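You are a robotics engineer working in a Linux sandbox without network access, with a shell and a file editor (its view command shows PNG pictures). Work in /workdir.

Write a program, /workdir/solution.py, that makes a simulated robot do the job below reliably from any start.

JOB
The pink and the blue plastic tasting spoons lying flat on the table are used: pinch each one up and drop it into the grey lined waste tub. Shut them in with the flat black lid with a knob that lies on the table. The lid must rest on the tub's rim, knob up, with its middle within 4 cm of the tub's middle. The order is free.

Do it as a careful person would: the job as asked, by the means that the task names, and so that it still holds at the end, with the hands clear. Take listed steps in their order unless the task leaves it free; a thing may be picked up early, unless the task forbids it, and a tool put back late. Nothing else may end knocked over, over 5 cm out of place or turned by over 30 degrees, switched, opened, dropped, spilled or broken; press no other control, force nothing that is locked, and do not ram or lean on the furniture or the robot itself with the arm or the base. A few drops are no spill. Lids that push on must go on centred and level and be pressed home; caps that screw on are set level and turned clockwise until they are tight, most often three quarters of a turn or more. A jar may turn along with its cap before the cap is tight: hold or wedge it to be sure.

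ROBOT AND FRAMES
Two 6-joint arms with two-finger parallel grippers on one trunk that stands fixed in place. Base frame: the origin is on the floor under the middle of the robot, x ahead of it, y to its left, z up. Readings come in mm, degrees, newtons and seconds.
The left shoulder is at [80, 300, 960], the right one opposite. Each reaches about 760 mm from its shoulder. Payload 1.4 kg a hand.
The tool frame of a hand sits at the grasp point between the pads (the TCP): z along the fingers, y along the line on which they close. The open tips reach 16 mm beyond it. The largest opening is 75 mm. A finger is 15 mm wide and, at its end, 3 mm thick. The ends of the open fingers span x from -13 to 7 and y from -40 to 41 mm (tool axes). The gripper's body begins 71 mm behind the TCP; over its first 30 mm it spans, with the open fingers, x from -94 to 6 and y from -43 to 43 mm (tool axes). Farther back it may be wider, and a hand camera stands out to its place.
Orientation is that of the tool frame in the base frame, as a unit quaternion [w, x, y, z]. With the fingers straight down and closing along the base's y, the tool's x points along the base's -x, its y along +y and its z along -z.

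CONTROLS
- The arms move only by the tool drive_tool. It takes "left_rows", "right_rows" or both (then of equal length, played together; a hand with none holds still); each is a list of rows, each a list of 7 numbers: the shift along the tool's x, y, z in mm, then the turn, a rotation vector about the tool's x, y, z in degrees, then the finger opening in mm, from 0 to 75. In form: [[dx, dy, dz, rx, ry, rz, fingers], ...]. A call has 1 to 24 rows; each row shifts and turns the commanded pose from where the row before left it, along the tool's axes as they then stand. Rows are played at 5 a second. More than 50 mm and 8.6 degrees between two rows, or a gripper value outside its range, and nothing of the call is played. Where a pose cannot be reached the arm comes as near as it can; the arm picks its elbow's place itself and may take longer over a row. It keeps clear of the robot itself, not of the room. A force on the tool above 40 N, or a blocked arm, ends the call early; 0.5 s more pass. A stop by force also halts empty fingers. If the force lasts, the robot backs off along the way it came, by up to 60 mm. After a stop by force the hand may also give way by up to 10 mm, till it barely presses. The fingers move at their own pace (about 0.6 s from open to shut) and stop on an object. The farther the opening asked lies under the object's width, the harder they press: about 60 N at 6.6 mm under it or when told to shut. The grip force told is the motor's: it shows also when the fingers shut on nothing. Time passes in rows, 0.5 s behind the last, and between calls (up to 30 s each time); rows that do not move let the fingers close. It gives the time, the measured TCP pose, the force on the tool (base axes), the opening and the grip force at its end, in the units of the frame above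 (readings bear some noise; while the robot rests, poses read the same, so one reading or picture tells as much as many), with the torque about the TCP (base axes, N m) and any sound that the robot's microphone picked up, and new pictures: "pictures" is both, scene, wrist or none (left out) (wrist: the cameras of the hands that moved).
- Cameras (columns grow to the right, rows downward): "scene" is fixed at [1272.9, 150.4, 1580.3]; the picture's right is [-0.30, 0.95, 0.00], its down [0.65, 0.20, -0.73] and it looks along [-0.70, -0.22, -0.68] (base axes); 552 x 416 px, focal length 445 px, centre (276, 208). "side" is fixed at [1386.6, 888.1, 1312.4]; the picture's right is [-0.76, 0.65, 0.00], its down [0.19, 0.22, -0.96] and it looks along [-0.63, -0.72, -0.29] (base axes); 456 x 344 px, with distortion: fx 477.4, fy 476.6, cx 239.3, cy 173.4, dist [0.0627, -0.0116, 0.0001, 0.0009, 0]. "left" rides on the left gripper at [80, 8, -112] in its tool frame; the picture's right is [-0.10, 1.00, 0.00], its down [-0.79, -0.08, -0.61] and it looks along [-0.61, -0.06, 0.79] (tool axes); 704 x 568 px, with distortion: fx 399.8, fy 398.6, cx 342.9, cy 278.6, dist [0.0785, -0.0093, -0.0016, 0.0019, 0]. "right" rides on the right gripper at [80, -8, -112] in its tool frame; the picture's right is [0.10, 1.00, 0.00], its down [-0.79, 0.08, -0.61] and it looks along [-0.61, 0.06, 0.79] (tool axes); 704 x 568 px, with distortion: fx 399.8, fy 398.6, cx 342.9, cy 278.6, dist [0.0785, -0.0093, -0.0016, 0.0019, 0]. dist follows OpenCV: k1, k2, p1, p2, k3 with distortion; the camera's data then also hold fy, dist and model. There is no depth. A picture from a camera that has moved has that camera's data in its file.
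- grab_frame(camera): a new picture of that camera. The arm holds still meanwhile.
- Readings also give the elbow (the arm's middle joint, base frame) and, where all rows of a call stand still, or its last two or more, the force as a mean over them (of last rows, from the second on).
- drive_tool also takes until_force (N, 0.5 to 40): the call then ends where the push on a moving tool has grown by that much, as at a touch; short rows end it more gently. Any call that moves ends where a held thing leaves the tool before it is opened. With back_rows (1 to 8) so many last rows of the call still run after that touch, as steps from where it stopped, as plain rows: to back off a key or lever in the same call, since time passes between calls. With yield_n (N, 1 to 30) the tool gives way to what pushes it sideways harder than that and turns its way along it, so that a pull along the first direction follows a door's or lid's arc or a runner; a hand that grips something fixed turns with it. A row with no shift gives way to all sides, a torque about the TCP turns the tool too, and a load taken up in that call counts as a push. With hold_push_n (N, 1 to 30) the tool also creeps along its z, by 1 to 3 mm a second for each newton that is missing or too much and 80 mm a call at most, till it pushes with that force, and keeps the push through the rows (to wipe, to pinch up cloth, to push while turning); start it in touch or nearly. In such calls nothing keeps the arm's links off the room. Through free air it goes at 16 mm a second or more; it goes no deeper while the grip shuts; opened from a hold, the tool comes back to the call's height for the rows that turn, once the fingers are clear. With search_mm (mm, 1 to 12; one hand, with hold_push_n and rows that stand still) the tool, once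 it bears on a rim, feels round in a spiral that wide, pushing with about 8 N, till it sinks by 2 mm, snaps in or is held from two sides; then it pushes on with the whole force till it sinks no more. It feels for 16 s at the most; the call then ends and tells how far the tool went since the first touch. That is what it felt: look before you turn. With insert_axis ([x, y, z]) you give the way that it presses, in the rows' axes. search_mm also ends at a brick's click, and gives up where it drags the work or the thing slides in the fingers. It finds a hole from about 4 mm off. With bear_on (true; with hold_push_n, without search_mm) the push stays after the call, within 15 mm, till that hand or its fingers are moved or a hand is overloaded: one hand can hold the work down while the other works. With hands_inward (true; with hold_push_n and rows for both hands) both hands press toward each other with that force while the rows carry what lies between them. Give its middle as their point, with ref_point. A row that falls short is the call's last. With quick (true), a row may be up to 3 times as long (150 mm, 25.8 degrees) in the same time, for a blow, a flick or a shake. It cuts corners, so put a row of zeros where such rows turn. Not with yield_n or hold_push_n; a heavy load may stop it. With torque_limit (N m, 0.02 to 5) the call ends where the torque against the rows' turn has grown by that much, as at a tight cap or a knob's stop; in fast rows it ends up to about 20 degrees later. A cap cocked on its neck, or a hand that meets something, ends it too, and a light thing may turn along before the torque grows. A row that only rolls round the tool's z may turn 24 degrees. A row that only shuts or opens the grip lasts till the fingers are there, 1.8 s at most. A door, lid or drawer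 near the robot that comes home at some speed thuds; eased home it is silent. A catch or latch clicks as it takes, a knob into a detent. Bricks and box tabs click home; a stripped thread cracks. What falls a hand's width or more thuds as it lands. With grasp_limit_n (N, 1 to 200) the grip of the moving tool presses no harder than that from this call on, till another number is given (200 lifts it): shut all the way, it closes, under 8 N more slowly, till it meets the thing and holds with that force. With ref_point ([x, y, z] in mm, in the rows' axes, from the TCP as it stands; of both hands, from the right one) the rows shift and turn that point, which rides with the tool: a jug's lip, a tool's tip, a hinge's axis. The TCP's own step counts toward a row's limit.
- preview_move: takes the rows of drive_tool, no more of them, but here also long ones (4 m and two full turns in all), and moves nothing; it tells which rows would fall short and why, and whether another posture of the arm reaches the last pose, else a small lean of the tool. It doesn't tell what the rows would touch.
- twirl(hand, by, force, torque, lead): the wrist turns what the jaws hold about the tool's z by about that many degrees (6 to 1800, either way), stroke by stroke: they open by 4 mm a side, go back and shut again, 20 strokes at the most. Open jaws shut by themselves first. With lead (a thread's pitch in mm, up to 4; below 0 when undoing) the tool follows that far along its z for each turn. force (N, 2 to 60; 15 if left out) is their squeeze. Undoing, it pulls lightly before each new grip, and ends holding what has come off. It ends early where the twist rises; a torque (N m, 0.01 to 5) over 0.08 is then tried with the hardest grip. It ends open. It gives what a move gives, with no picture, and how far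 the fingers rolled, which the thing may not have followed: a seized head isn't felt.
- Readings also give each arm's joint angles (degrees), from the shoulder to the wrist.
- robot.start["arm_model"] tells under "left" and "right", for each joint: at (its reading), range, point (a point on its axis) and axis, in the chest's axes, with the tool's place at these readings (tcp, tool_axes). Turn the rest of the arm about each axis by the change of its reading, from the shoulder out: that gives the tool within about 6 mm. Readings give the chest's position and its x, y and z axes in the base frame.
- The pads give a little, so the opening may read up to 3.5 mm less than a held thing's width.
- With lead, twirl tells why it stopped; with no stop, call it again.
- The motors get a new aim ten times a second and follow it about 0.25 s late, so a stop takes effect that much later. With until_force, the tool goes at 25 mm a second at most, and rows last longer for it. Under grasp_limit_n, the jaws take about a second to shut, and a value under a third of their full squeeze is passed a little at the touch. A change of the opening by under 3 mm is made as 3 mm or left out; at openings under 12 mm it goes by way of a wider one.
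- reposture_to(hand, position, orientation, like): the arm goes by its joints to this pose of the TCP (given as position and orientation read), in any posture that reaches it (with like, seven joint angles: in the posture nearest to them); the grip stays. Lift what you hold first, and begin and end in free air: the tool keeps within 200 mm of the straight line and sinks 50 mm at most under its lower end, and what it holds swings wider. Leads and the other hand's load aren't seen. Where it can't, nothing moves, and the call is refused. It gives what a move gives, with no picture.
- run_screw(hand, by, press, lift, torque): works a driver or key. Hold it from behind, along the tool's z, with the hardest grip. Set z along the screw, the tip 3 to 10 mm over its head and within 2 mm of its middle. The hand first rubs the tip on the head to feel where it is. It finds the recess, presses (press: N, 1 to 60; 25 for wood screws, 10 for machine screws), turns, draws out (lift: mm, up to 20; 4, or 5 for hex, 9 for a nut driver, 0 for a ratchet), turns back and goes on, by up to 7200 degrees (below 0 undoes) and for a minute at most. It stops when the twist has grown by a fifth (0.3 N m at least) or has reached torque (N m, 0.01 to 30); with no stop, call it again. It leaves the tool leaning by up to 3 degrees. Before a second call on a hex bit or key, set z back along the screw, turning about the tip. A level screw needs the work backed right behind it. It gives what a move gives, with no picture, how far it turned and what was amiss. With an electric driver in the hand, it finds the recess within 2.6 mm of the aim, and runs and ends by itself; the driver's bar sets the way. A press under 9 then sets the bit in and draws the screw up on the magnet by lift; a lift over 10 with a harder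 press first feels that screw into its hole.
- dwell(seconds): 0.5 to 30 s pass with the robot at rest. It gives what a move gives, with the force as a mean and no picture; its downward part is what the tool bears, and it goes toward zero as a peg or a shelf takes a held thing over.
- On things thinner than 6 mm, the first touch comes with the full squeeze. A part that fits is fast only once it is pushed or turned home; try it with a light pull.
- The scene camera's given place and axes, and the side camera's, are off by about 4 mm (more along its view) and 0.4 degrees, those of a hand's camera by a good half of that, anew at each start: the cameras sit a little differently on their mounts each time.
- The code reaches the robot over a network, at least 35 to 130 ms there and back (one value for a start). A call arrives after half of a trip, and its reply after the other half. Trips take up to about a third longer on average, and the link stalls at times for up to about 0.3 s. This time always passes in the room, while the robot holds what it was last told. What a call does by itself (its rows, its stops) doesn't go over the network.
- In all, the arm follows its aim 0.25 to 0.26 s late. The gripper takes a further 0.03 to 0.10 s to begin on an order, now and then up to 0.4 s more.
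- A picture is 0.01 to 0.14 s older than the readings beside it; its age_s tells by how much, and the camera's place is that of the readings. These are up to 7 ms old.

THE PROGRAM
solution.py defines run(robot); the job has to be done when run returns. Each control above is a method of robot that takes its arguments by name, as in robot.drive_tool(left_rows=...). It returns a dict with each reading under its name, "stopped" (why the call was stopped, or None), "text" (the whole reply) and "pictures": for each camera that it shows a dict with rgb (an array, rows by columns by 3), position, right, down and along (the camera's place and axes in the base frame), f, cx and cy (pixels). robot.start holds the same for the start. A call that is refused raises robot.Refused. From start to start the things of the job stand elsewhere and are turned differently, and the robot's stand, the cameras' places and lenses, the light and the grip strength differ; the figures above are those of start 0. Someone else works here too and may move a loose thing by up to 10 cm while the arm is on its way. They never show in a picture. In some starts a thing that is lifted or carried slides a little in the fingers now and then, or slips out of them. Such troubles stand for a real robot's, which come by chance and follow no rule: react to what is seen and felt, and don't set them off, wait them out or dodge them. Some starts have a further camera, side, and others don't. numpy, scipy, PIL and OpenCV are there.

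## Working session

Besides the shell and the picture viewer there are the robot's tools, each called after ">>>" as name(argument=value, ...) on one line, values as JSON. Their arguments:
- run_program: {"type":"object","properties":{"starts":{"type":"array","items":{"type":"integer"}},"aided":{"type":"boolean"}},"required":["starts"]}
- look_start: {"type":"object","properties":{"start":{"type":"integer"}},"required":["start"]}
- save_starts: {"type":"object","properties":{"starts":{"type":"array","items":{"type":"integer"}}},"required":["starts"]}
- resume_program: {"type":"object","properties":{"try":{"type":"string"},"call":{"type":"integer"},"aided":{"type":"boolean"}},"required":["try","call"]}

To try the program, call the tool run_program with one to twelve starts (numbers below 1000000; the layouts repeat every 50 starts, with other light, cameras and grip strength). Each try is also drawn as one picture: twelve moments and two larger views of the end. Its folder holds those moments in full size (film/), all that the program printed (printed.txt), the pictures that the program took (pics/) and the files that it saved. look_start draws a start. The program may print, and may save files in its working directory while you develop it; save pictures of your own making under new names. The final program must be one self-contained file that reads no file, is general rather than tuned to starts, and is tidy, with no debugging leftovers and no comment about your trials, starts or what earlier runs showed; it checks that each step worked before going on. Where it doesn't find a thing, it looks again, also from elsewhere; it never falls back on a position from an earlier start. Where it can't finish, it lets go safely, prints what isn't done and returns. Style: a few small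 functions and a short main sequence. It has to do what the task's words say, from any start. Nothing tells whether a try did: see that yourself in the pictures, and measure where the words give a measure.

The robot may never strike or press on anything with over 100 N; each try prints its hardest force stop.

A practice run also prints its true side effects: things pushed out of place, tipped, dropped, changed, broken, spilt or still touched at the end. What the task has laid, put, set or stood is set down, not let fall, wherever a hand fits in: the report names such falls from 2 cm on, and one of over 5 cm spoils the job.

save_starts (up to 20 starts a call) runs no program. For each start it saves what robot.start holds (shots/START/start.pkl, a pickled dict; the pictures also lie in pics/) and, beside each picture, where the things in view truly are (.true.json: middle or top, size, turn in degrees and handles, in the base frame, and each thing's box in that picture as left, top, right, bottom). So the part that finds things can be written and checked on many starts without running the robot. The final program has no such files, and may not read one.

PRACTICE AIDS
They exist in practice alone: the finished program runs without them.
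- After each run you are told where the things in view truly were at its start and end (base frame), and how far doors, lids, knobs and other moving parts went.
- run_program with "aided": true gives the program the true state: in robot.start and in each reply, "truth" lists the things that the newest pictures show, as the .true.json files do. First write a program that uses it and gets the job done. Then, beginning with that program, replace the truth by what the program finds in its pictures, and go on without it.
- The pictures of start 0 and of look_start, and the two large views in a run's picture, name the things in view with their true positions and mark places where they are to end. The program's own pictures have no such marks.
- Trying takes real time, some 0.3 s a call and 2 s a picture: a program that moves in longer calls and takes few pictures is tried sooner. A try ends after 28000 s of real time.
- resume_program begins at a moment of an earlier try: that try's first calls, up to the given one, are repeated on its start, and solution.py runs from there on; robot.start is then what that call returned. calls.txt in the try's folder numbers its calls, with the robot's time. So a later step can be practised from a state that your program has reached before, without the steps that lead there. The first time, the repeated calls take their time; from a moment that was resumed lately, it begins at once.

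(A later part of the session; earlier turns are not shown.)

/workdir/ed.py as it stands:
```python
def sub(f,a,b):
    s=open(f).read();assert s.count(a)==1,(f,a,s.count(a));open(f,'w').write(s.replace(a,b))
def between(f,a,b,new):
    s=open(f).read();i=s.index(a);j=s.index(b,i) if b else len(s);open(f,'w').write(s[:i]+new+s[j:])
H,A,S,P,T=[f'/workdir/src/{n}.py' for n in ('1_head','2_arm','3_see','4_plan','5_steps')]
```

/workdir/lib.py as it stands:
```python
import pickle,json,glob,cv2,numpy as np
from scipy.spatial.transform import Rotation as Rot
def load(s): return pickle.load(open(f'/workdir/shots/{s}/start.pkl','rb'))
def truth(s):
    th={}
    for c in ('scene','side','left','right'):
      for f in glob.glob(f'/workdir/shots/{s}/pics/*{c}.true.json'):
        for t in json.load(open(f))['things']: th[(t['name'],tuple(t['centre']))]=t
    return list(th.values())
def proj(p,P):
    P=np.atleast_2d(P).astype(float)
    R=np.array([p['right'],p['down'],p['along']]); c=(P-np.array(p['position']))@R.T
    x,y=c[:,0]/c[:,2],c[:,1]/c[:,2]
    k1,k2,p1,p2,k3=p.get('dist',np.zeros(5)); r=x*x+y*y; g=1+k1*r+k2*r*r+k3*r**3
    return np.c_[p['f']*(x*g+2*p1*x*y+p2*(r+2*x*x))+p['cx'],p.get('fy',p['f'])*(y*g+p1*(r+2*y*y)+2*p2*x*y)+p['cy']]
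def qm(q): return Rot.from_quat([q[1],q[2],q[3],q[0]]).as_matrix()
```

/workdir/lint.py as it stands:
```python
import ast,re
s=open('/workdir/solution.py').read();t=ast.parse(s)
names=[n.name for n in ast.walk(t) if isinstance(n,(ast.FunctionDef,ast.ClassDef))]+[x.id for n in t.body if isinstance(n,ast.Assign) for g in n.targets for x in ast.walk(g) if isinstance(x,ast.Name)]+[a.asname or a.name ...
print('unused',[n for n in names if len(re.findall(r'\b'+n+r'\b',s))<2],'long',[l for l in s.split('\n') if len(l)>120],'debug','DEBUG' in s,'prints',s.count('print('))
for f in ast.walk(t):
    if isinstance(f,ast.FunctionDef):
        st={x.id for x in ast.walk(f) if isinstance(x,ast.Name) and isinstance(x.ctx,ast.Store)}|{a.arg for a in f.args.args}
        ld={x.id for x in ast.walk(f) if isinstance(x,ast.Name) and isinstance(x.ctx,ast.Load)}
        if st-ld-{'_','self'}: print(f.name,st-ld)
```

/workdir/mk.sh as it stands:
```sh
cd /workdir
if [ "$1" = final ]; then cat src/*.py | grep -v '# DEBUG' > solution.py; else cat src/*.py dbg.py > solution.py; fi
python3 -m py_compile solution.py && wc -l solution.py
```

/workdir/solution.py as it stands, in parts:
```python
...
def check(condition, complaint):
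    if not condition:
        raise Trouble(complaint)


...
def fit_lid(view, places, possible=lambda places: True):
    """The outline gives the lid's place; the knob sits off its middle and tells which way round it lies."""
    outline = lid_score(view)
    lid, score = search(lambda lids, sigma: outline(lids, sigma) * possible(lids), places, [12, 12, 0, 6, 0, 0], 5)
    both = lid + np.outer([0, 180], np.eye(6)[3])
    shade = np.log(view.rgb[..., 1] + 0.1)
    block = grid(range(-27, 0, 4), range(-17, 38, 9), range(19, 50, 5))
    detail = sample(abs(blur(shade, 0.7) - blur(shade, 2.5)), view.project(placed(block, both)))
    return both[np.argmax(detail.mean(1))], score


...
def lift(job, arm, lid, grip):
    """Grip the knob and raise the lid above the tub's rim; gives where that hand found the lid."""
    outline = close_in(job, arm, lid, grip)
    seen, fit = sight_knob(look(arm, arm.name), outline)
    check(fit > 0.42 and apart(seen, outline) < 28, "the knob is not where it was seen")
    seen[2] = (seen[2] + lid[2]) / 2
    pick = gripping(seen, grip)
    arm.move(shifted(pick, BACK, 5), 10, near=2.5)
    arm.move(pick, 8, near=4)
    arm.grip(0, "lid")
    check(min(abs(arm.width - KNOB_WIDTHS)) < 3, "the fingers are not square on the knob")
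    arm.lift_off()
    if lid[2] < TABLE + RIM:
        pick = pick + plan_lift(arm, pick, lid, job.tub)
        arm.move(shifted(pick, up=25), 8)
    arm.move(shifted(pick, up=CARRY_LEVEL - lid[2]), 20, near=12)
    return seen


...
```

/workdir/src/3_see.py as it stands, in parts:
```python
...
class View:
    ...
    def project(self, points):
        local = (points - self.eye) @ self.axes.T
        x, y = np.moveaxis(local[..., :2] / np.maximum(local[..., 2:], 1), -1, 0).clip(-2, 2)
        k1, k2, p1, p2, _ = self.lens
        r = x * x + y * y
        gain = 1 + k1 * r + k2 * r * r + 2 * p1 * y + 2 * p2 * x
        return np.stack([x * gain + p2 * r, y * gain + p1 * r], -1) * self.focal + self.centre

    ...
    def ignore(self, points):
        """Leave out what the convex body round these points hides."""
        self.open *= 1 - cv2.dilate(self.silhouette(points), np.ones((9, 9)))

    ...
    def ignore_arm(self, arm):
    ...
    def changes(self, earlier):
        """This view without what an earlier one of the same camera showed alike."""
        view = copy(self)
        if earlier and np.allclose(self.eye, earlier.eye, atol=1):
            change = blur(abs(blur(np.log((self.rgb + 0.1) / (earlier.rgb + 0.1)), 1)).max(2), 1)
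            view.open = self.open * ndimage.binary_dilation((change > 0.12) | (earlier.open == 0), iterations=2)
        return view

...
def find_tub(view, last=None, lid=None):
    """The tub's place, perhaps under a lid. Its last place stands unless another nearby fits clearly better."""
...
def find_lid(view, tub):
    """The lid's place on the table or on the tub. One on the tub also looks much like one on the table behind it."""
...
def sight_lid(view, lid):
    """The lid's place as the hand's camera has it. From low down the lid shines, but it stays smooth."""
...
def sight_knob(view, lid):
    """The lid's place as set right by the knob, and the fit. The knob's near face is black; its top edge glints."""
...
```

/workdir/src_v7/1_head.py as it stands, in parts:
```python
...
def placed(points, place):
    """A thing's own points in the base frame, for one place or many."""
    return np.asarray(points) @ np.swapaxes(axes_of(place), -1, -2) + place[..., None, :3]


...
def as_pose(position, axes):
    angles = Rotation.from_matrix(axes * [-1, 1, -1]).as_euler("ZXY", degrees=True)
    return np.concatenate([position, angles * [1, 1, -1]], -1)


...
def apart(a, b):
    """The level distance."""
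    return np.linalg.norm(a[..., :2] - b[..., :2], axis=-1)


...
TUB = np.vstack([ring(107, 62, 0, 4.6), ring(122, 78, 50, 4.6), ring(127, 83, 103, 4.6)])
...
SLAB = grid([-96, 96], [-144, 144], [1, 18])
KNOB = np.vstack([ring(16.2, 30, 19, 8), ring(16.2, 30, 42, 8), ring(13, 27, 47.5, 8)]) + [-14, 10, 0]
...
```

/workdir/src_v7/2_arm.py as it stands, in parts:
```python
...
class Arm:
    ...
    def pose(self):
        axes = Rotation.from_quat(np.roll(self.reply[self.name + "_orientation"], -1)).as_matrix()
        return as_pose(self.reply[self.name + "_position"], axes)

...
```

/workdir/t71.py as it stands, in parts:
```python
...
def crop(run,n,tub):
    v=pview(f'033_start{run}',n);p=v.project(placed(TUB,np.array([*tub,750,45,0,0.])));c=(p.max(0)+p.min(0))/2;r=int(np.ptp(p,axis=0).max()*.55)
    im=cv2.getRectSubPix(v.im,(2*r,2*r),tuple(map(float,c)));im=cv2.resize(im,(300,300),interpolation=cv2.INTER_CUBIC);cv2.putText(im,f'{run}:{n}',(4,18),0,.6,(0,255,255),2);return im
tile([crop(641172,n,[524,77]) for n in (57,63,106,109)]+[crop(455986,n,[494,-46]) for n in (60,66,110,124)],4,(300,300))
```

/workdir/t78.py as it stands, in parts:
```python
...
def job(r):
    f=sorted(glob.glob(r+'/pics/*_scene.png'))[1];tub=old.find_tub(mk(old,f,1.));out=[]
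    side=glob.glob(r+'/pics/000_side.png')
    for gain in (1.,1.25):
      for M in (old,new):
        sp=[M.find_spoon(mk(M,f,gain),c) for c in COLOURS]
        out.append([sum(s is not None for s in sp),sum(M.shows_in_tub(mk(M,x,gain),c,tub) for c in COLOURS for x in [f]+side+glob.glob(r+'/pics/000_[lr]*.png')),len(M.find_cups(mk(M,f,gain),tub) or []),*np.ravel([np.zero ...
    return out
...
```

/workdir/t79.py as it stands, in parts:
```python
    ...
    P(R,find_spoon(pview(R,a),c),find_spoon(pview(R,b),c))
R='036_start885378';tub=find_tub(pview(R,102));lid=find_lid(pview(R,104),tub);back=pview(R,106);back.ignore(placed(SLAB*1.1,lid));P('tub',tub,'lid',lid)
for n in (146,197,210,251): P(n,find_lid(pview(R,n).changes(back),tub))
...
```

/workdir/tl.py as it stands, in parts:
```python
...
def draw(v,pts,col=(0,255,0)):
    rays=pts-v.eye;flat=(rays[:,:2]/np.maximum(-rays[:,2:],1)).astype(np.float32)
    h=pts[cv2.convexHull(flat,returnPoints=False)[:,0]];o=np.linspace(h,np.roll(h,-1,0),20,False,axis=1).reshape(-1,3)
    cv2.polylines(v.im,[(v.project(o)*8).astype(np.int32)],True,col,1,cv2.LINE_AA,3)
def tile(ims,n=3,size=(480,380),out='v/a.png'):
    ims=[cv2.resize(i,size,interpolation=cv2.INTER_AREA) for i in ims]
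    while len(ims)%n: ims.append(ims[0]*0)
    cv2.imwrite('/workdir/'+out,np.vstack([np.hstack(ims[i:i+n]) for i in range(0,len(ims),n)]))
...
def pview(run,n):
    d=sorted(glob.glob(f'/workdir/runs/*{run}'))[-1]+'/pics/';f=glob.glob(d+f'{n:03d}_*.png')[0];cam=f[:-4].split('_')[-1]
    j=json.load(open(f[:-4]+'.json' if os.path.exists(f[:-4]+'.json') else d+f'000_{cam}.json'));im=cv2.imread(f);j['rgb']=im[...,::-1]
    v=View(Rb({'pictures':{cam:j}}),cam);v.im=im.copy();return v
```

>>> run_program(starts=[201187,300727,953703,991250,162157,163639,819528,821480,654408,990729,407367,983790], aided=false)

```text
start 201187: the program ran to its end; ended at 248 s after 148 calls; force stops 0; side effects: none; picture: runs/043_start201187/film.png
truly, at the start (base frame, mm): tasting spoon middle [314.0, 194.0, 752.0], turned -34.0 degrees; lined waste tub middle [575.0, -6.0, 810.0], turned 45.0 degrees; tasting spoon middle [436.0, 299.0, 752.0], turned 171.0 degrees; chocolate hopper lid middle [671.0, -305.0, 774.0], turned -61.0 degrees; blue striped paper cup middle [258.0, 385.0, 786.0], turned 105.0 degrees; pink striped paper cup middle [187.0, 456.0, 786.0], turned 55.0 degrees; small white ice cream cup middle [682.0, 449.0, 804.0], turned -100.0 degrees; paper cup middle [117.0, 527.0, 786.0], turned 5.0 degrees; green striped paper cup middle [194.0, 605.0, 786.0], turned -155.0 degrees
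truly, at the end (base frame, mm): lined waste tub middle [575.0, -6.0, 810.0], turned 45.0 degrees; tasting spoon middle [593.0, -13.0, 760.0], turned 175.0 degrees; chocolate hopper lid middle [577.0, -9.0, 884.0], turned -45.0 degrees; tasting spoon middle [327.0, 532.0, 752.0], turned -40.0 degrees; green striped paper cup middle [194.0, 605.0, 786.0], turned -155.0 degrees; pink striped paper cup middle [187.0, 456.0, 786.0], turned 55.0 degrees; blue striped paper cup middle [258.0, 385.0, 786.0], turned 105.0 degrees; paper cup middle [117.0, 527.0, 786.0], turned 5.0 degrees; paper cup middle [127.0, 679.0, 786.0], turned 155.0 degrees; serving tray middle [286.0, 781.0, 758.0], turned -43.0 degrees; paper cup middle [49.0, 601.0, 786.0], turned -45.0 degrees; small white ice cream cup middle [682.0, 449.0, 804.0], turned -100.0 degrees; sponge middle [410.0, 948.0, 766.0]
truly, parts that move: kitchen scale tare button slides from 0 (shut) to 2 (open) mm: -0 at the start, -0 to -0 on the way, -0 at the end
Trouble: the pink spoon is not where it was seen
Done: both spoons are in the tub and the lid is on it.

start 300727: the program ran to its end; ended at 196 s after 117 calls; force stops 0; side effects: none; picture: runs/043_start300727/film.png
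truly, at the start (base frame, mm): tasting spoon middle [246.0, 70.0, 752.0], turned -63.0 degrees; lined waste tub middle [553.0, 65.0, 810.0], turned 45.0 degrees; tasting spoon middle [385.0, 181.0, 752.0], turned 140.0 degrees; chocolate hopper lid middle [683.0, -247.0, 774.0], turned 112.0 degrees; blue striped paper cup middle [258.0, 385.0, 786.0], turned 105.0 degrees; tasting spoon middle [327.0, 532.0, 752.0], turned -40.0 degrees; pink striped paper cup middle [187.0, 456.0, 786.0], turned 55.0 degrees; small white ice cream cup middle [682.0, 449.0, 804.0], turned -100.0 degrees; paper cup middle [117.0, 527.0, 786.0], turned 5.0 degrees; green striped paper cup middle [194.0, 605.0, 786.0], turned -155.0 degrees
truly, at the end (base frame, mm): tasting spoon middle [590.0, 50.0, 756.0], turned 23.0 degrees; lined waste tub middle [553.0, 65.0, 810.0], turned 45.0 degrees; tasting spoon middle [540.0, 55.0, 759.0], turned 139.0 degrees; chocolate hopper lid middle [551.0, 66.0, 884.0], turned 136.0 degrees; tasting spoon middle [327.0, 532.0, 752.0], turned -40.0 degrees; green striped paper cup middle [194.0, 605.0, 786.0], turned -155.0 degrees; pink striped paper cup middle [187.0, 456.0, 786.0], turned 55.0 degrees; blue striped paper cup middle [258.0, 385.0, 786.0], turned 105.0 degrees; paper cup middle [117.0, 527.0, 786.0], turned 5.0 degrees; small white ice cream cup middle [682.0, 449.0, 804.0], turned -100.0 degrees
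truly, parts that move: kitchen scale tare button slides from 0 (shut) to 2 (open) mm: -0 at the start, -0 to -0 on the way, -0 at the end
Done: both spoons are in the tub and the lid is on it.

start 953703: the program ran to its end; ended at 268 s after 159 calls; force stops 0; side effects: none; picture: runs/043_start953703/film.png
truly, at the start (base frame, mm): tasting spoon middle [529.0, 289.0, 752.0], turned -49.0 degrees; lined waste tub middle [442.0, 60.0, 810.0], turned 0.0 degrees; tasting spoon middle [698.0, 179.0, 752.0], turned 175.0 degrees; chocolate hopper lid middle [459.0, -266.0, 774.0], turned -27.0 degrees; sundae bowl middle [440.0, -570.0, 773.0], turned -90.0 degrees; blue striped paper cup middle [655.0, 440.0, 786.0], turned 60.0 degrees; data lead plug middle [728.0, -265.0, 753.0], turned -165.0 degrees; pink striped paper cup middle [655.0, 540.0, 786.0], turned 10.0 degrees; data lead plug middle [756.0, -452.0, 753.0], turned -140.0 degrees; sundae bowl middle [440.0, -705.0, 773.0], turned -90.0 degrees; kitchen scale middle [700.0, -590.0, 759.0], turned -90.0 degrees; paper cup middle [655.0, 640.0, 786.0], turned -40.0 degrees
truly, at the end (base frame, mm): tasting spoon middle [395.0, 75.0, 756.0], turned 38.0 degrees; lined waste tub middle [442.0, 60.0, 810.0], turned 0.0 degrees; tasting spoon middle [433.0, 55.0, 765.0], turned -144.0 degrees; chocolate hopper lid middle [442.0, 63.0, 884.0], turned -87.0 degrees; sundae bowl middle [440.0, -570.0, 773.0], turned -90.0 degrees; sundae bowl middle [440.0, -705.0, 773.0], turned -90.0 degrees; pink striped paper cup middle [655.0, 540.0, 786.0], turned 10.0 degrees; paper cup middle [655.0, 640.0, 786.0], turned -40.0 degrees; blue striped paper cup middle [655.0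, 440.0, 786.0], turned 60.0 degrees; measuring jug middle [470.0, -910.0, 822.0], turned -70.0 degrees; dial middle [630.0, -770.0, 798.0], turned to 0.0 degrees (shut 0.0, open 355.0); kitchen timer middle [630.0, -770.0, 767.0], turned -90.0 degrees; paper cup middle [660.0, 740.0, 786.0], turned -90.0 degrees; kitchen scale middle [700.0, -590.0, 759.0], turned -90.0 degrees
truly, parts that move: dial turns from 0 (shut) to 355 (open) degrees: 0 at the start, 0 to 0 on the way, 0 at the end
Trouble: the lid is not in the right hand
Done: both spoons are in the tub and the lid is on it.

start 991250: the program ran to its end; ended at 288 s after 182 calls; force stops 0; side effects: none; picture: runs/043_start991250/film.png
truly, at the start (base frame, mm): tasting spoon middle [345.0, 124.0, 752.0], turned 44.0 degrees; lined waste tub middle [507.0, -75.0, 810.0], turned 45.0 degrees; tasting spoon middle [477.0, 272.0, 752.0], turned 26.0 degrees; chocolate hopper lid middle [771.0, -293.0, 774.0], turned -23.0 degrees; blue striped paper cup middle [364.0, 350.0, 786.0], turned 105.0 degrees; pink striped paper cup middle [293.0, 421.0, 786.0], turned 55.0 degrees; tasting spoon middle [433.0, 496.0, 752.0], turned -40.0 degrees; paper cup middle [223.0, 491.0, 786.0], turned 5.0 degrees; green striped paper cup middle [301.0, 569.0, 786.0], turned -155.0 degrees; paper cup middle [156.0, 566.0, 786.0], turned -45.0 degrees; paper cup middle [233.0, 643.0, 786.0], turned 155.0 degrees; small white ice cream cup middle [788.0, 414.0, 804.0], turned -100.0 degrees
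truly, at the end (base frame, mm): tasting spoon middle [499.0, -99.0, 756.0], turned -30.0 degrees; lined waste tub middle [507.0, -75.0, 810.0], turned 45.0 degrees; tasting spoon middle [505.0, -85.0, 759.0], turned -14.0 degrees; chocolate hopper lid middle [509.0, -70.0, 884.0], turned -41.0 degrees; green striped paper cup middle [301.0, 569.0, 786.0], turned -155.0 degrees; paper cup middle [223.0, 491.0, 786.0], turned 5.0 degrees; paper cup middle [233.0, 643.0, 786.0], turned 155.0 degrees; pink striped paper cup middle [293.0, 421.0, 786.0], turned 55.0 degrees; paper cup middle [156.0, 566.0, 786.0], turned -45.0 degrees; tasting spoon middle [433.0, 496.0, 752.0], turned -40.0 degrees; blue striped paper cup middle [364.0, 350.0, 786.0], turned 105.0 degrees; serving tray middle [392.0, 746.0, 758.0], turned -43.0 degrees
truly, parts that move: kitchen scale tare button slides from 0 (shut) to 2 (open) mm: -0 at the start, -0 to -0 on the way, -0 at the end
Trouble: the lid is not in the right hand
Done: both spoons are in the tub and the lid is on it.

start 162157: the program ran to its end; ended at 309 s after 195 calls; force stops 0; side effects: none; picture: runs/043_start162157/film.png
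truly, at the start (base frame, mm): tasting spoon middle [255.0, 147.0, 752.0], turned -150.0 degrees; lined waste tub middle [552.0, -21.0, 810.0], turned 45.0 degrees; tasting spoon middle [461.0, 198.0, 752.0], turned -144.0 degrees; chocolate hopper lid middle [742.0, -188.0, 774.0], turned 51.0 degrees; blue striped paper cup middle [293.0, 350.0, 786.0], turned 105.0 degrees; tasting spoon middle [362.0, 496.0, 752.0], turned -40.0 degrees; pink striped paper cup middle [223.0, 421.0, 786.0], turned 55.0 degrees; paper cup middle [152.0, 491.0, 786.0], turned 5.0 degrees; green striped paper cup middle [230.0, 569.0, 786.0], turned -155.0 degrees; small white ice cream cup middle [718.0, 414.0, 804.0], turned -100.0 degrees; paper cup middle [85.0, 566.0, 786.0], turned -45.0 degrees; paper cup middle [163.0, 643.0, 786.0], turned 155.0 degrees
truly, at the end (base frame, mm): tasting spoon middle [578.0, -34.0, 756.0], turned -174.0 degrees; lined waste tub middle [552.0, -21.0, 810.0], turned 45.0 degrees; tasting spoon middle [572.0, -48.0, 759.0], turned -156.0 degrees; chocolate hopper lid middle [546.0, -22.0, 884.0], turned 133.0 degrees; green striped paper cup middle [230.0, 569.0, 786.0], turned -155.0 degrees; tasting spoon middle [362.0, 496.0, 752.0], turned -40.0 degrees; pink striped paper cup middle [223.0, 421.0, 786.0], turned 55.0 degrees; paper cup middle [163.0, 643.0, 786.0], turned 155.0 degrees; paper cup middle [152.0, 491.0, 786.0], turned 5.0 degrees; blue striped paper cup middle [293.0, 350.0, 786.0], turned 105.0 degrees; serving tray middle [322.0, 746.0, 758.0], turned -43.0 degrees; paper cup middle [85.0, 566.0, 786.0], turned -45.0 degrees; sponge middle [445.0, 912.0, 766.0]
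truly, parts that move: kitchen scale tare button slides from 0 (shut) to 2 (open) mm: -0 at the start, -0 to -0 on the way, -0 at the end
Done: both spoons are in the tub and the lid is on it.

start 163639: the program ran to its end; ended at 437 s after 266 calls; force stops 0; side effects: none; picture: runs/043_start163639/film.png
truly, at the start (base frame, mm): tasting spoon middle [336.0, 140.0, 752.0], turned 61.0 degrees; lined waste tub middle [489.0, 12.0, 810.0], turned 45.0 degrees; tasting spoon middle [621.0, 195.0, 752.0], turned -123.0 degrees; chocolate hopper lid middle [713.0, -247.0, 774.0], turned -51.0 degrees; blue striped paper cup middle [364.0, 350.0, 786.0], turned 105.0 degrees; pink striped paper cup middle [293.0, 421.0, 786.0], turned 55.0 degrees; tasting spoon middle [433.0, 496.0, 752.0], turned -40.0 degrees; paper cup middle [223.0, 491.0, 786.0], turned 5.0 degrees; small white ice cream cup middle [788.0, 414.0, 804.0], turned -100.0 degrees
truly, at the end (base frame, mm): tasting spoon middle [421.0, -32.0, 756.0], turned -79.0 degrees; lined waste tub middle [489.0, 12.0, 810.0], turned 45.0 degrees; tasting spoon middle [480.0, 5.0, 756.0], turned 122.0 degrees; chocolate hopper lid middle [484.0, 9.0, 884.0], turned -46.0 degrees; paper cup middle [223.0, 491.0, 786.0], turned 5.0 degrees; pink striped paper cup middle [293.0, 421.0, 786.0], turned 55.0 degrees; tasting spoon middle [433.0, 496.0, 752.0], turned -40.0 degrees; blue striped paper cup middle [364.0, 350.0, 786.0], turned 105.0 degrees
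Done: both spoons are in the tub and the lid is on it.

start 819528: the program ran to its end; ended at 477 s after 297 calls; force stops 0; side effects: none; picture: runs/043_start819528/film.png
truly, at the start (base frame, mm): tasting spoon middle [302.0, 54.0, 752.0], turned 117.0 degrees; lined waste tub middle [578.0, 111.0, 810.0], turned 45.0 degrees; tasting spoon middle [466.0, 369.0, 752.0], turned -76.0 degrees; chocolate hopper lid middle [696.0, -197.0, 774.0], turned 32.0 degrees; blue striped paper cup middle [293.0, 421.0, 786.0], turned 105.0 degrees; pink striped paper cup middle [223.0, 491.0, 786.0], turned 55.0 degrees; tasting spoon middle [362.0, 567.0, 752.0], turned -40.0 degrees; paper cup middle [152.0, 562.0, 786.0], turned 5.0 degrees; small white ice cream cup middle [718.0, 484.0, 804.0], turned -100.0 degrees; green striped paper cup middle [230.0, 640.0, 786.0], turned -155.0 degrees
truly, at the end (base frame, mm): lined waste tub middle [578.0, 111.0, 810.0], turned 45.0 degrees; tasting spoon middle [596.0, 102.0, 766.0], turned 77.0 degrees; chocolate hopper lid middle [584.0, 113.0, 884.0], turned 140.0 degrees; green striped paper cup middle [230.0, 640.0, 786.0], turned -155.0 degrees; pink striped paper cup middle [223.0, 491.0, 786.0], turned 55.0 degrees; tasting spoon middle [362.0, 567.0, 752.0], turned -40.0 degrees; blue striped paper cup middle [293.0, 421.0, 786.0], turned 105.0 degrees; paper cup middle [152.0, 562.0, 786.0], turned 5.0 degrees; paper cup middle [163.0, 714.0, 786.0], turned 155.0 degrees; paper cup middle [85.0, 636.0, 786.0], turned -45.0 degrees; serving tray middle [322.0, 817.0, 758.0], turned -43.0 degrees; small white ice cream cup middle [718.0, 484.0, 804.0], turned -100.0 degrees
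truly, parts that move: kitchen scale tare button slides from 0 (shut) to 2 (open) mm: -0 at the start, -0 to -0 on the way, -0 at the end
Trouble: the pink spoon is not in the left hand
Trouble: the pink spoon is not in the right hand
Trouble: the knob is not where it was seen
Done: both spoons are in the tub and the lid is on it.

start 821480: the program ran to its end; ended at 427 s after 257 calls; force stops 0; side effects: none; picture: runs/043_start821480/film.png
truly, at the start (base frame, mm): tasting spoon middle [380.0, -2.0, 752.0], turned -141.0 degrees; lined waste tub middle [579.0, -39.0, 810.0], turned 45.0 degrees; tasting spoon middle [472.0, 200.0, 752.0], turned -174.0 degrees; chocolate hopper lid middle [774.0, -307.0, 774.0], turned 179.0 degrees; blue striped paper cup middle [329.0, 315.0, 786.0], turned 105.0 degrees; pink striped paper cup middle [258.0, 385.0, 786.0], turned 55.0 degrees; tasting spoon middle [397.0, 461.0, 752.0], turned -40.0 degrees; paper cup middle [187.0, 456.0, 786.0], turned 5.0 degrees; green striped paper cup middle [265.0, 534.0, 786.0], turned -155.0 degrees; small white ice cream cup middle [753.0, 378.0, 804.0], turned -100.0 degrees; paper cup middle [120.0, 530.0, 786.0], turned -45.0 degrees; paper cup middle [198.0, 608.0, 786.0], turned 155.0 degrees; serving tray middle [357.0, 711.0, 758.0], turned -43.0 degrees
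truly, at the end (base frame, mm): tasting spoon middle [584.0, -44.0, 756.0], turned -32.0 degrees; lined waste tub middle [580.0, -38.0, 810.0], turned 45.0 degrees; tasting spoon middle [582.0, -61.0, 759.0], turned -164.0 degrees; chocolate hopper lid middle [568.0, -38.0, 884.0], turned 135.0 degrees; green striped paper cup middle [265.0, 534.0, 786.0], turned -155.0 degrees; paper cup middle [198.0, 608.0, 786.0], turned 155.0 degrees; paper cup middle [187.0, 456.0, 786.0], turned 5.0 degrees; tasting spoon middle [397.0, 461.0, 752.0], turned -40.0 degrees; pink striped paper cup middle [258.0, 385.0, 786.0], turned 55.0 degrees; serving tray middle [357.0, 711.0, 758.0], turned -43.0 degrees; paper cup middle [120.0, 530.0, 786.0], turned -45.0 degrees; blue striped paper cup middle [329.0, 315.0, 786.0], turned 105.0 degrees
truly, parts that move: kitchen scale tare button slides from 0 (shut) to 2 (open) mm: -0 at the start, -0 to -0 on the way, -0 at the end
Done: both spoons are in the tub and the lid is on it.

start 654408: the program ran to its end; ended at 185 s after 115 calls; force stops 0; side effects: none; picture: runs/043_start654408/film.png
truly, at the start (base frame, mm): tasting spoon middle [236.0, 210.0, 752.0], turned -59.0 degrees; lined waste tub middle [492.0, -16.0, 810.0], turned 45.0 degrees; tasting spoon middle [398.0, 339.0, 752.0], turned 5.0 degrees; chocolate hopper lid middle [704.0, -262.0, 774.0], turned 106.0 degrees; blue striped paper cup middle [258.0, 385.0, 786.0], turned 105.0 degrees; tasting spoon middle [327.0, 532.0, 752.0], turned -40.0 degrees; pink striped paper cup middle [187.0, 456.0, 786.0], turned 55.0 degrees; small white ice cream cup middle [682.0, 449.0, 804.0], turned -100.0 degrees; paper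 cup middle [117.0, 527.0, 786.0], turned 5.0 degrees; green striped paper cup middle [194.0, 605.0, 786.0], turned -155.0 degrees
truly, at the end (base frame, mm): tasting spoon middle [463.0, -22.0, 756.0], turned -17.0 degrees; lined waste tub middle [492.0, -16.0, 810.0], turned 45.0 degrees; tasting spoon middle [483.0, -28.0, 761.0], turned -41.0 degrees; chocolate hopper lid middle [498.0, -23.0, 884.0], turned 135.0 degrees; tasting spoon middle [327.0, 532.0, 752.0], turned -40.0 degrees; green striped paper cup middle [194.0, 605.0, 786.0], turned -155.0 degrees; pink striped paper cup middle [187.0, 456.0, 786.0], turned 55.0 degrees; blue striped paper cup middle [258.0, 385.0, 786.0], turned 105.0 degrees; paper cup middle [117.0, 527.0, 786.0], turned 5.0 degrees; paper cup middle [127.0, 679.0, 786.0], turned 155.0 degrees; serving tray middle [286.0, 781.0, 758.0], turned -43.0 degrees; paper cup middle [49.0, 601.0, 786.0], turned -45.0 degrees; small white ice cream cup middle [682.0, 449.0, 804.0], turned -100.0 degrees
truly, parts that move: kitchen scale tare button slides from 0 (shut) to 2 (open) mm: -0 at the start, -0 to -0 on the way, -0 at the end
Done: both spoons are in the tub and the lid is on it.

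start 990729: the program ran to its end; ended at 277 s after 169 calls; force stops 0; side effects: none; picture: runs/043_start990729/film.png
truly, at the start (base frame, mm): tasting spoon middle [296.0, 189.0, 752.0], turned 145.0 degrees; lined waste tub middle [483.0, -2.0, 810.0], turned 45.0 degrees; tasting spoon middle [457.0, 379.0, 752.0], turned 30.0 degrees; chocolate hopper lid middle [664.0, -196.0, 774.0], turned 48.0 degrees; blue striped paper cup middle [293.0, 421.0, 786.0], turned 105.0 degrees; pink striped paper cup middle [223.0, 491.0, 786.0], turned 55.0 degrees; tasting spoon middle [362.0, 567.0, 752.0], turned -40.0 degrees; paper cup middle [152.0, 562.0, 786.0], turned 5.0 degrees; small white ice cream cup middle [718.0, 484.0, 804.0], turned -100.0 degrees
truly, at the end (base frame, mm): tasting spoon middle [513.0, -20.0, 756.0], turned -165.0 degrees; lined waste tub middle [483.0, -2.0, 810.0], turned 45.0 degrees; tasting spoon middle [467.0, -27.0, 760.0], turned 9.0 degrees; chocolate hopper lid middle [474.0, -12.0, 883.0], turned 135.0 degrees; green striped paper cup middle [230.0, 640.0, 786.0], turned -155.0 degrees; pink striped paper cup middle [223.0, 491.0, 786.0], turned 55.0 degrees; tasting spoon middle [362.0, 567.0, 752.0], turned -40.0 degrees; blue striped paper cup middle [293.0, 421.0, 786.0], turned 105.0 degrees; paper cup middle [152.0, 562.0, 786.0], turned 5.0 degrees; paper cup middle [163.0, 714.0, 786.0], turned 155.0 degrees; paper cup middle [85.0, 636.0, 786.0], turned -45.0 degrees; serving tray middle [322.0, 817.0, 758.0], turned -43.0 degrees
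truly, parts that move: kitchen scale tare button slides from 0 (shut) to 2 (open) mm: -0 at the start, -0 to -0 on the way, -0 at the end
Trouble: the blue spoon is not where it was seen
Done: both spoons are in the tub and the lid is on it.

start 407367: the program ran to its end; ended at 346 s after 217 calls; force stops 0; side effects: none; picture: runs/043_start407367/film.png
truly, at the start (base frame, mm): tasting spoon middle [432.0, 77.0, 752.0], turned 104.0 degrees; lined waste tub middle [564.0, -25.0, 810.0], turned 45.0 degrees; tasting spoon middle [481.0, 283.0, 752.0], turned 84.0 degrees; chocolate hopper lid middle [754.0, -339.0, 774.0], turned -19.0 degrees; blue striped paper cup middle [329.0, 315.0, 786.0], turned 105.0 degrees; pink striped paper cup middle [258.0, 385.0, 786.0], turned 55.0 degrees; tasting spoon middle [397.0, 461.0, 752.0], turned -40.0 degrees; paper cup middle [187.0, 456.0, 786.0], turned 5.0 degrees; green striped paper cup middle [265.0, 534.0, 786.0], turned -155.0 degrees; small white ice cream cup middle [753.0, 378.0, 804.0], turned -100.0 degrees; serving tray middle [357.0, 711.0, 758.0], turned -43.0 degrees
truly, at the end (base frame, mm): tasting spoon middle [530.0, -65.0, 756.0], turned 132.0 degrees; lined waste tub middle [565.0, -25.0, 810.0], turned 45.0 degrees; tasting spoon middle [528.0, -80.0, 759.0], turned -20.0 degrees; chocolate hopper lid middle [565.0, -19.0, 884.0], turned -46.0 degrees; green striped paper cup middle [265.0, 534.0, 786.0], turned -155.0 degrees; paper cup middle [187.0, 456.0, 786.0], turned 5.0 degrees; tasting spoon middle [397.0, 461.0, 752.0], turned -40.0 degrees; pink striped paper cup middle [258.0, 385.0, 786.0], turned 55.0 degrees; serving tray middle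 [357.0, 711.0, 758.0], turned -43.0 degrees; blue striped paper cup middle [329.0, 315.0, 786.0], turned 105.0 degrees
truly, parts that move: kitchen scale tare button slides from 0 (shut) to 2 (open) mm: -0 at the start, -0 to -0 on the way, -0 at the end
Done: both spoons are in the tub and the lid is on it.

start 983790: the program ran to its end; ended at 344 s after 219 calls; force stops 0; side effects: none; picture: runs/043_start983790/film.png
truly, at the start (base frame, mm): tasting spoon middle [424.0, 164.0, 752.0], turned -89.0 degrees; lined waste tub middle [523.0, 54.0, 810.0], turned 45.0 degrees; tasting spoon middle [420.0, 287.0, 752.0], turned 47.0 degrees; chocolate hopper lid middle [704.0, -233.0, 774.0], turned -142.0 degrees; blue striped paper cup middle [329.0, 385.0, 786.0], turned 105.0 degrees; pink striped paper cup middle [258.0, 456.0, 786.0], turned 55.0 degrees; tasting spoon middle [397.0, 532.0, 752.0], turned -40.0 degrees; paper cup middle [187.0, 527.0, 786.0], turned 5.0 degrees; green striped paper cup middle [265.0, 605.0, 786.0], turned -155.0 degrees; small white ice cream cup middle [753.0, 449.0, 804.0], turned -100.0 degrees; paper cup middle [120.0, 601.0, 786.0], turned -45.0 degrees; paper cup middle [198.0, 679.0, 786.0], turned 155.0 degrees
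truly, at the end (base frame, mm): tasting spoon middle [537.0, 43.0, 756.0], turned 166.0 degrees; lined waste tub middle [524.0, 54.0, 810.0], turned 45.0 degrees; tasting spoon middle [453.0, 4.0, 756.0], turned -71.0 degrees; chocolate hopper lid middle [535.0, 49.0, 884.0], turned -45.0 degrees; green striped paper cup middle [265.0, 605.0, 786.0], turned -155.0 degrees; pink striped paper cup middle [258.0, 456.0, 786.0], turned 55.0 degrees; paper cup middle [187.0, 527.0, 786.0], turned 5.0 degrees; tasting spoon middle [397.0, 532.0, 752.0], turned -40.0 degrees; blue striped paper cup middle [329.0, 385.0, 786.0], turned 105.0 degrees; paper cup middle [198.0, 679.0, 786.0], turned 155.0 degrees; paper cup middle [120.0, 601.0, 786.0], turned -45.0 degrees; serving tray middle [357.0, 781.0, 758.0], turned -43.0 degrees
Trouble: the blue spoon is not where it was seen
Trouble: the lid is not in the right hand
Done: both spoons are in the tub and the lid is on it.
```

```bash
cd /workdir; cat > t80.py <<'E'
from tl import *
B=sys.argv[1];ims=[]
for r in sorted(glob.glob(f'runs/{B}_*')):
    n=int(os.path.basename(sorted(glob.glob(r+'/pics/*_scene.png'))[-1])[:3]);v=pview(r[5:],n);c=v.project(np.array([530,0,860.]))
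    im=cv2.resize(cv2.getRectSubPix(v.im,(280,200),tuple(map(float,c))),(336,240));cv2.putText(im,r[14:],(4,18),0,.6,(0,255,255),2);ims.append(im)
tile(ims,4,(336,240))
E
python3 t80.py 043; for s in 201187 819528 953703 991250 983790 163639 821480; do echo "== $s"; ls runs/043_start$s/pics | grep png | sed 's/.png//;s/_scene/s/;s/_left/L/;s/_right/R/' | tr '\n' ' '; echo; done
```

```text
== 201187
000L 000R 000s 000_side 014s 015s 016s 017s 021L 023L 031s 032s 033s 039R 041R 071s 077s 078s 079_side 081L 084L 086s 087s 088s 092L 094L 119s 126s 127s 128s 129s 130s 133s 134R 136s 137R 138R 156s 174s 175s 
== 819528
000L 000R 000s 000_side 012s 013s 014s 015s 019L 021L 045s 046s 047_side 048s 055R 057R 085s 086s 087_side 088s 093R 095R 121s 129s 130s 131_side 133L 135L 138s 139s 140s 145L 147L 169s 175s 176s 177s 178s 179s 180s 183s 184R 186s 187R 222s 223s 224s 227s 228R 231s 232R 258s 259s 262s 263R 265s 266R 267R 275s 276s 280s 281R 283s 284R 285R 303s 329s 330s 
== 953703
000L 000R 000s 000_side 014s 015s 016s 017s 021L 023L 034L 037L 062s 068s 069s 070s 071s 072s 076L 078L 103s 110s 111s 112_side 114L 117s 118s 119s 123s 124R 126s 127R 128R 143s 144s 147s 148R 150s 151R 152R 164s 184s 185s 
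== 991250
000L 000R 000s 000_side 012s 013s 014s 015s 020L 023L 046s 053s 054s 055s 056s 057s 061L 063L 088s 095s 096s 097s 098s 099s 100s 104s 105R 107s 108R 144s 145s 146s 149s 150R 152s 153R 154R 172s 173s 174s 177s 178R 180s 181R 182R 195s 209s 210s 
== 983790
000L 000R 000s 000_side 011s 012s 013_side 014s 015s 020L 023L 046s 052s 053s 054s 055s 056s 060L 062L 070s 071s 072s 077L 081L 107s 115s 116s 117s 118s 119s 120s 124s 125R 129s 130R 170s 171s 175s 176R 178s 179R 180R 199s 200s 203s 204R 206s 207R 208R 225s 248s 249s 
== 163639
000L 000R 000s 000_side 012s 013s 014s 015s 020L 023L 035R 038R 081s 082s 083s 088L 090L 112s 119s 120s 121s 122s 123s 126L 129L 168s 169s 170s 173L 175L 197s 202s 203s 204s 205s 206s 207s 211s 212R 215s 216R 250s 251s 255s 256R 259s 260R 261R 280s 298s 299s 
== 821480
000L 000R 000s 000_side 012s 013s 014s 015s 022L 024L 051s 058s 059s 060s 061s 062s 066L 068L 078L 080L 104s 112s 113s 114s 115s 116s 117s 124s 125R 128s 129R 164s 165s 166s 171s 172R 174s 175R 200s 201s 202s 205s 206R 208s 209R 210R 227s 245s 246s 249s 250R 253s 254R 255R 270s 288s 289s 
```

View /workdir/v/a.png

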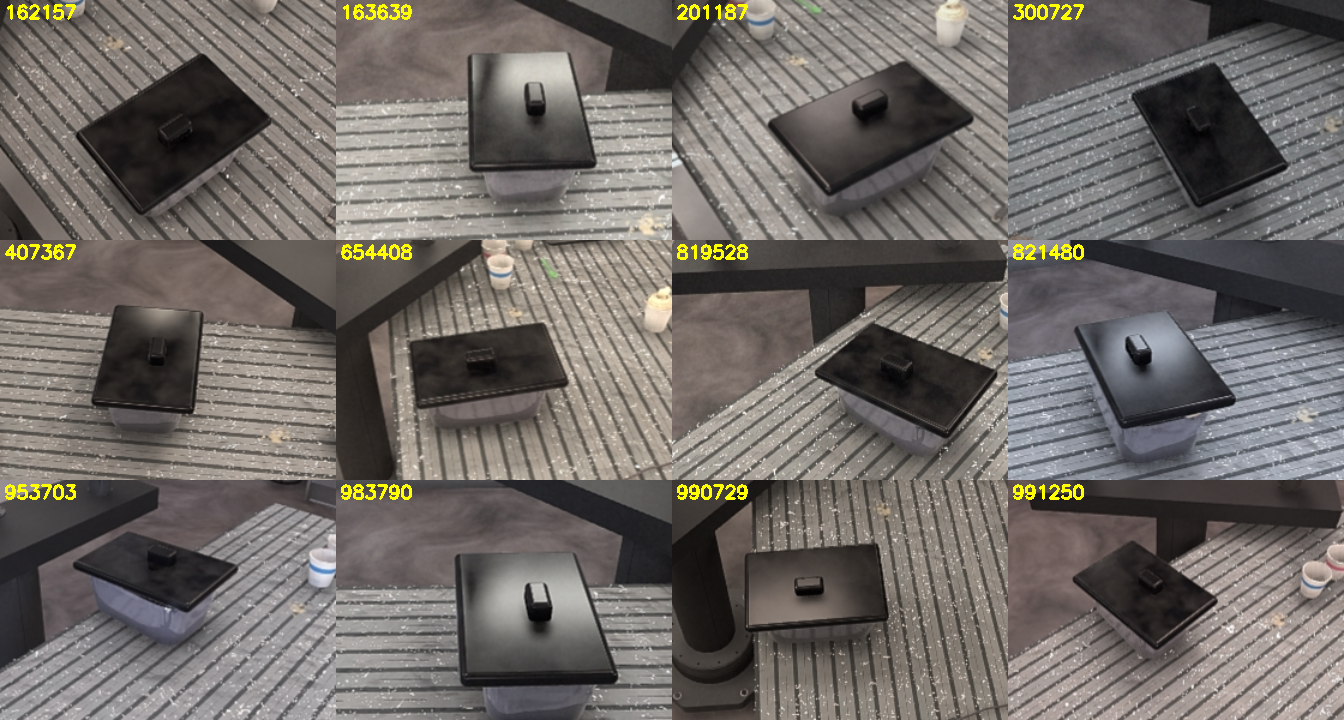

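```bash
cd /workdir; cat > t81.py <<'E'
from tl import *
def crop(run,n,tub,k=.55):
    v=pview(f'043_start{run}',n);p=v.project(placed(TUB,np.array([*tub,750,45,0,0.])));c=(p.max(0)+p.min(0))/2;r=int(np.ptp(p,axis=0).max()*k)
    im=cv2.getRectSubPix(v.im,(2*r,2*r),tuple(map(float,c)));im=cv2.resize(im,(270,270),interpolation=cv2.INTER_CUBIC);cv2.putText(im,f'{run}:{n}',(4,18),0,.6,(0,255,255),2);return im
tile([crop(201187,n,[575,-6]) for n in (84,127)]+[crop(819528,n,[578,111]) for n in (135,176)]+[crop(821480,245,[579,-39],1)]
 +[crop(819528,n,[430,40],1.1) for n in (13,46,86)]+[crop(953703,n,[450,-100],1.3) for n in (118,143)]
 +[crop(991250,n,[580,-180],1.3) for n in (145,172)]+[crop(983790,n,[580,-120],1.3) for n in (171,199)],5,(270,270))
E
python3 t81.py
```

```text
(no output)
```

View /workdir/v/a.png

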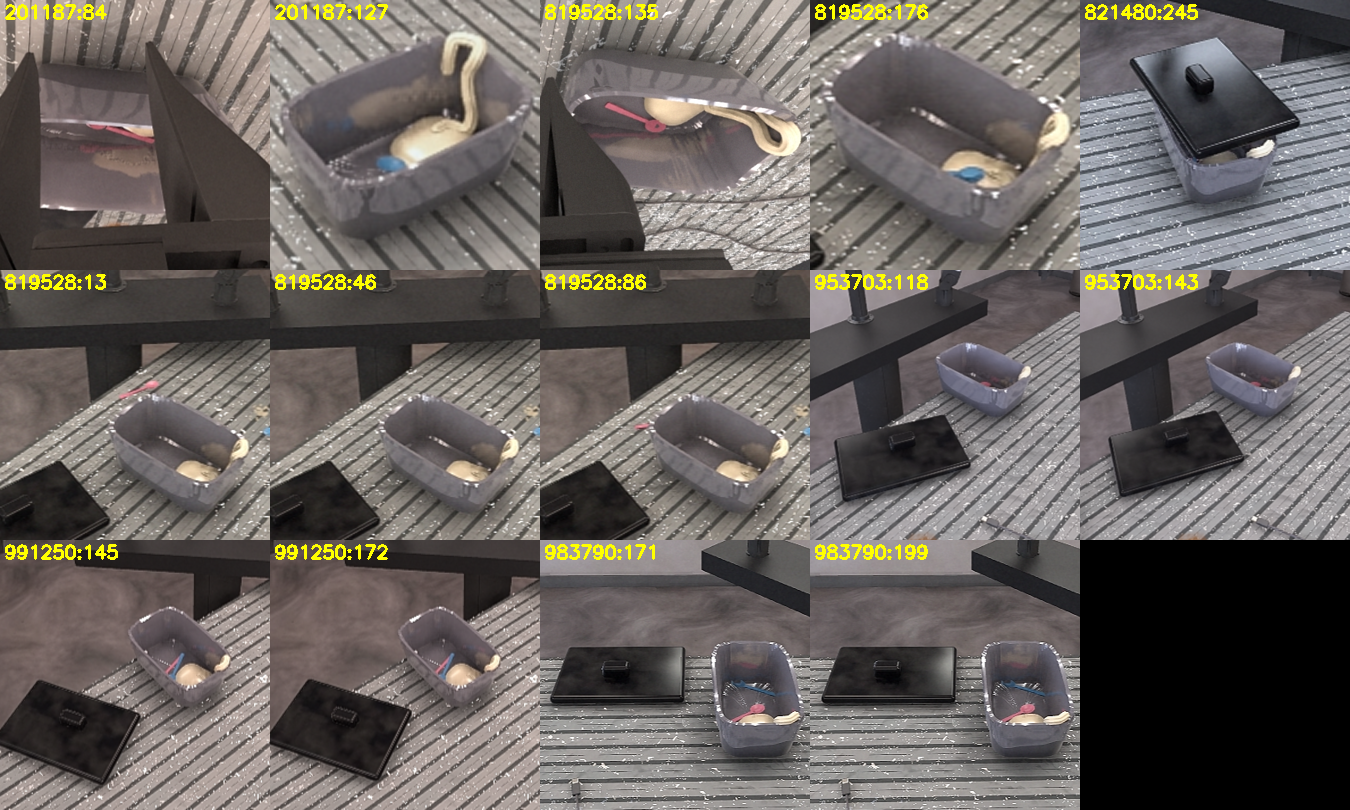

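```bash
cd /workdir; cat > t82.py <<'E'
from tl import *
import builtins
P=builtins.print;find_tub.__globals__['print']=lambda *a:None
class Fake:
    def __init__(s,v):
        s.name='right';s.width=75
        A=np.array([[0.10,1,0],[-0.79,0.08,-0.61],[-0.61,0.06,0.79]]);ax=Rotation.from_matrix(v.axes.T@A).as_matrix()
        s.pose=as_pose(v.eye-ax@[80,-8,-112],ax)
ims=[]
for R,t,seq in (('043_start819528',177,((258,266,267),(275,284,285))),('036_start885378',104,((197,206,207),(210,218,219)))):
    tub=find_tub(pview(R,t));lid=find_lid(pview(R,t),tub);back=pview(R,t+2);back.ignore(placed(SLAB*1.1,lid))
    for a,b,c in seq:
        lid=find_lid(pview(R,a).changes(back),tub)
        v=pview(R,b);v.ignore_arm(Fake(v));o=sight_lid(v,lid)
        v=pview(R,c);v.ignore_arm(Fake(v));s,f=sight_knob(v,o);draw(v,placed(SLAB,o),(0,0,255));draw(v,placed(KNOB,o),(0,0,255));draw(v,placed(KNOB,s));ims.append(v.im[:330]);P(R,lid,o,s[:3],round(f,2),round(apart(s,o)),Fake(v).pose[5].round())
tile(ims,2,(560,262))
E
python3 t82.py
```

```text
043_start819528 [ 619.1 -228.5  750.   224.8    0.     0. ] [ 623.1 -227.3  751.3  224.6    0.1    0.6] [ 585.9 -239.6  751.4] 0.71 39 53.0
043_start819528 [ 619.3 -228.1  750.    44.8    0.     0. ] [ 617.3 -227.1  752.1   44.1    0.2    1.9] [ 620.  -232.9  751.9] 0.93 6 53.0
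036_start885378 [489.7  60.1 859.  135.3   0.    0. ] [481.9  58.7 864.6 137.8  -1.6   0.2] [507.8  87.2 862. ] 0.65 38 42.0
036_start885378 [489.6  60.1 859.  135.3   0.    0. ] [490.4  72.4 862.2 134.7  -3.5   1.1] [510.6  88.  863.9] 0.71 26 42.0
```

View /workdir/v/a.png

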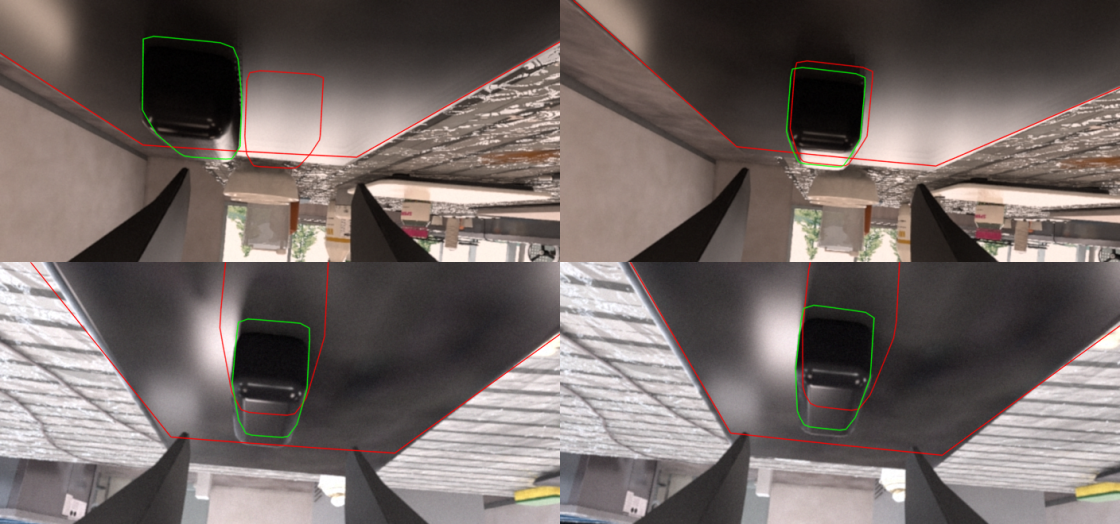

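```bash
cd /workdir; cp -r src src_v8; python3 - <<'E'
from ed import *
sub(T,'check(fit > 0.42 and apart(seen, outline) < 28, "the knob','check(fit > (0.42 if apart(seen, outline) < 28 else 0.58), "the knob')
E
sh mk.sh final; python3 lint.py; cp solution.py final_v7.py; sh mk.sh; sed -i 's/return both\[np.argmax(detail.mean(1))\], score/return both[np.argmin(detail.mean(1))], score/' solution.py; grep -c "argmin(detail" solution.py
```

```text
978 solution.py
unused ['run'] long [] debug False prints 3
1034 solution.py
1
```

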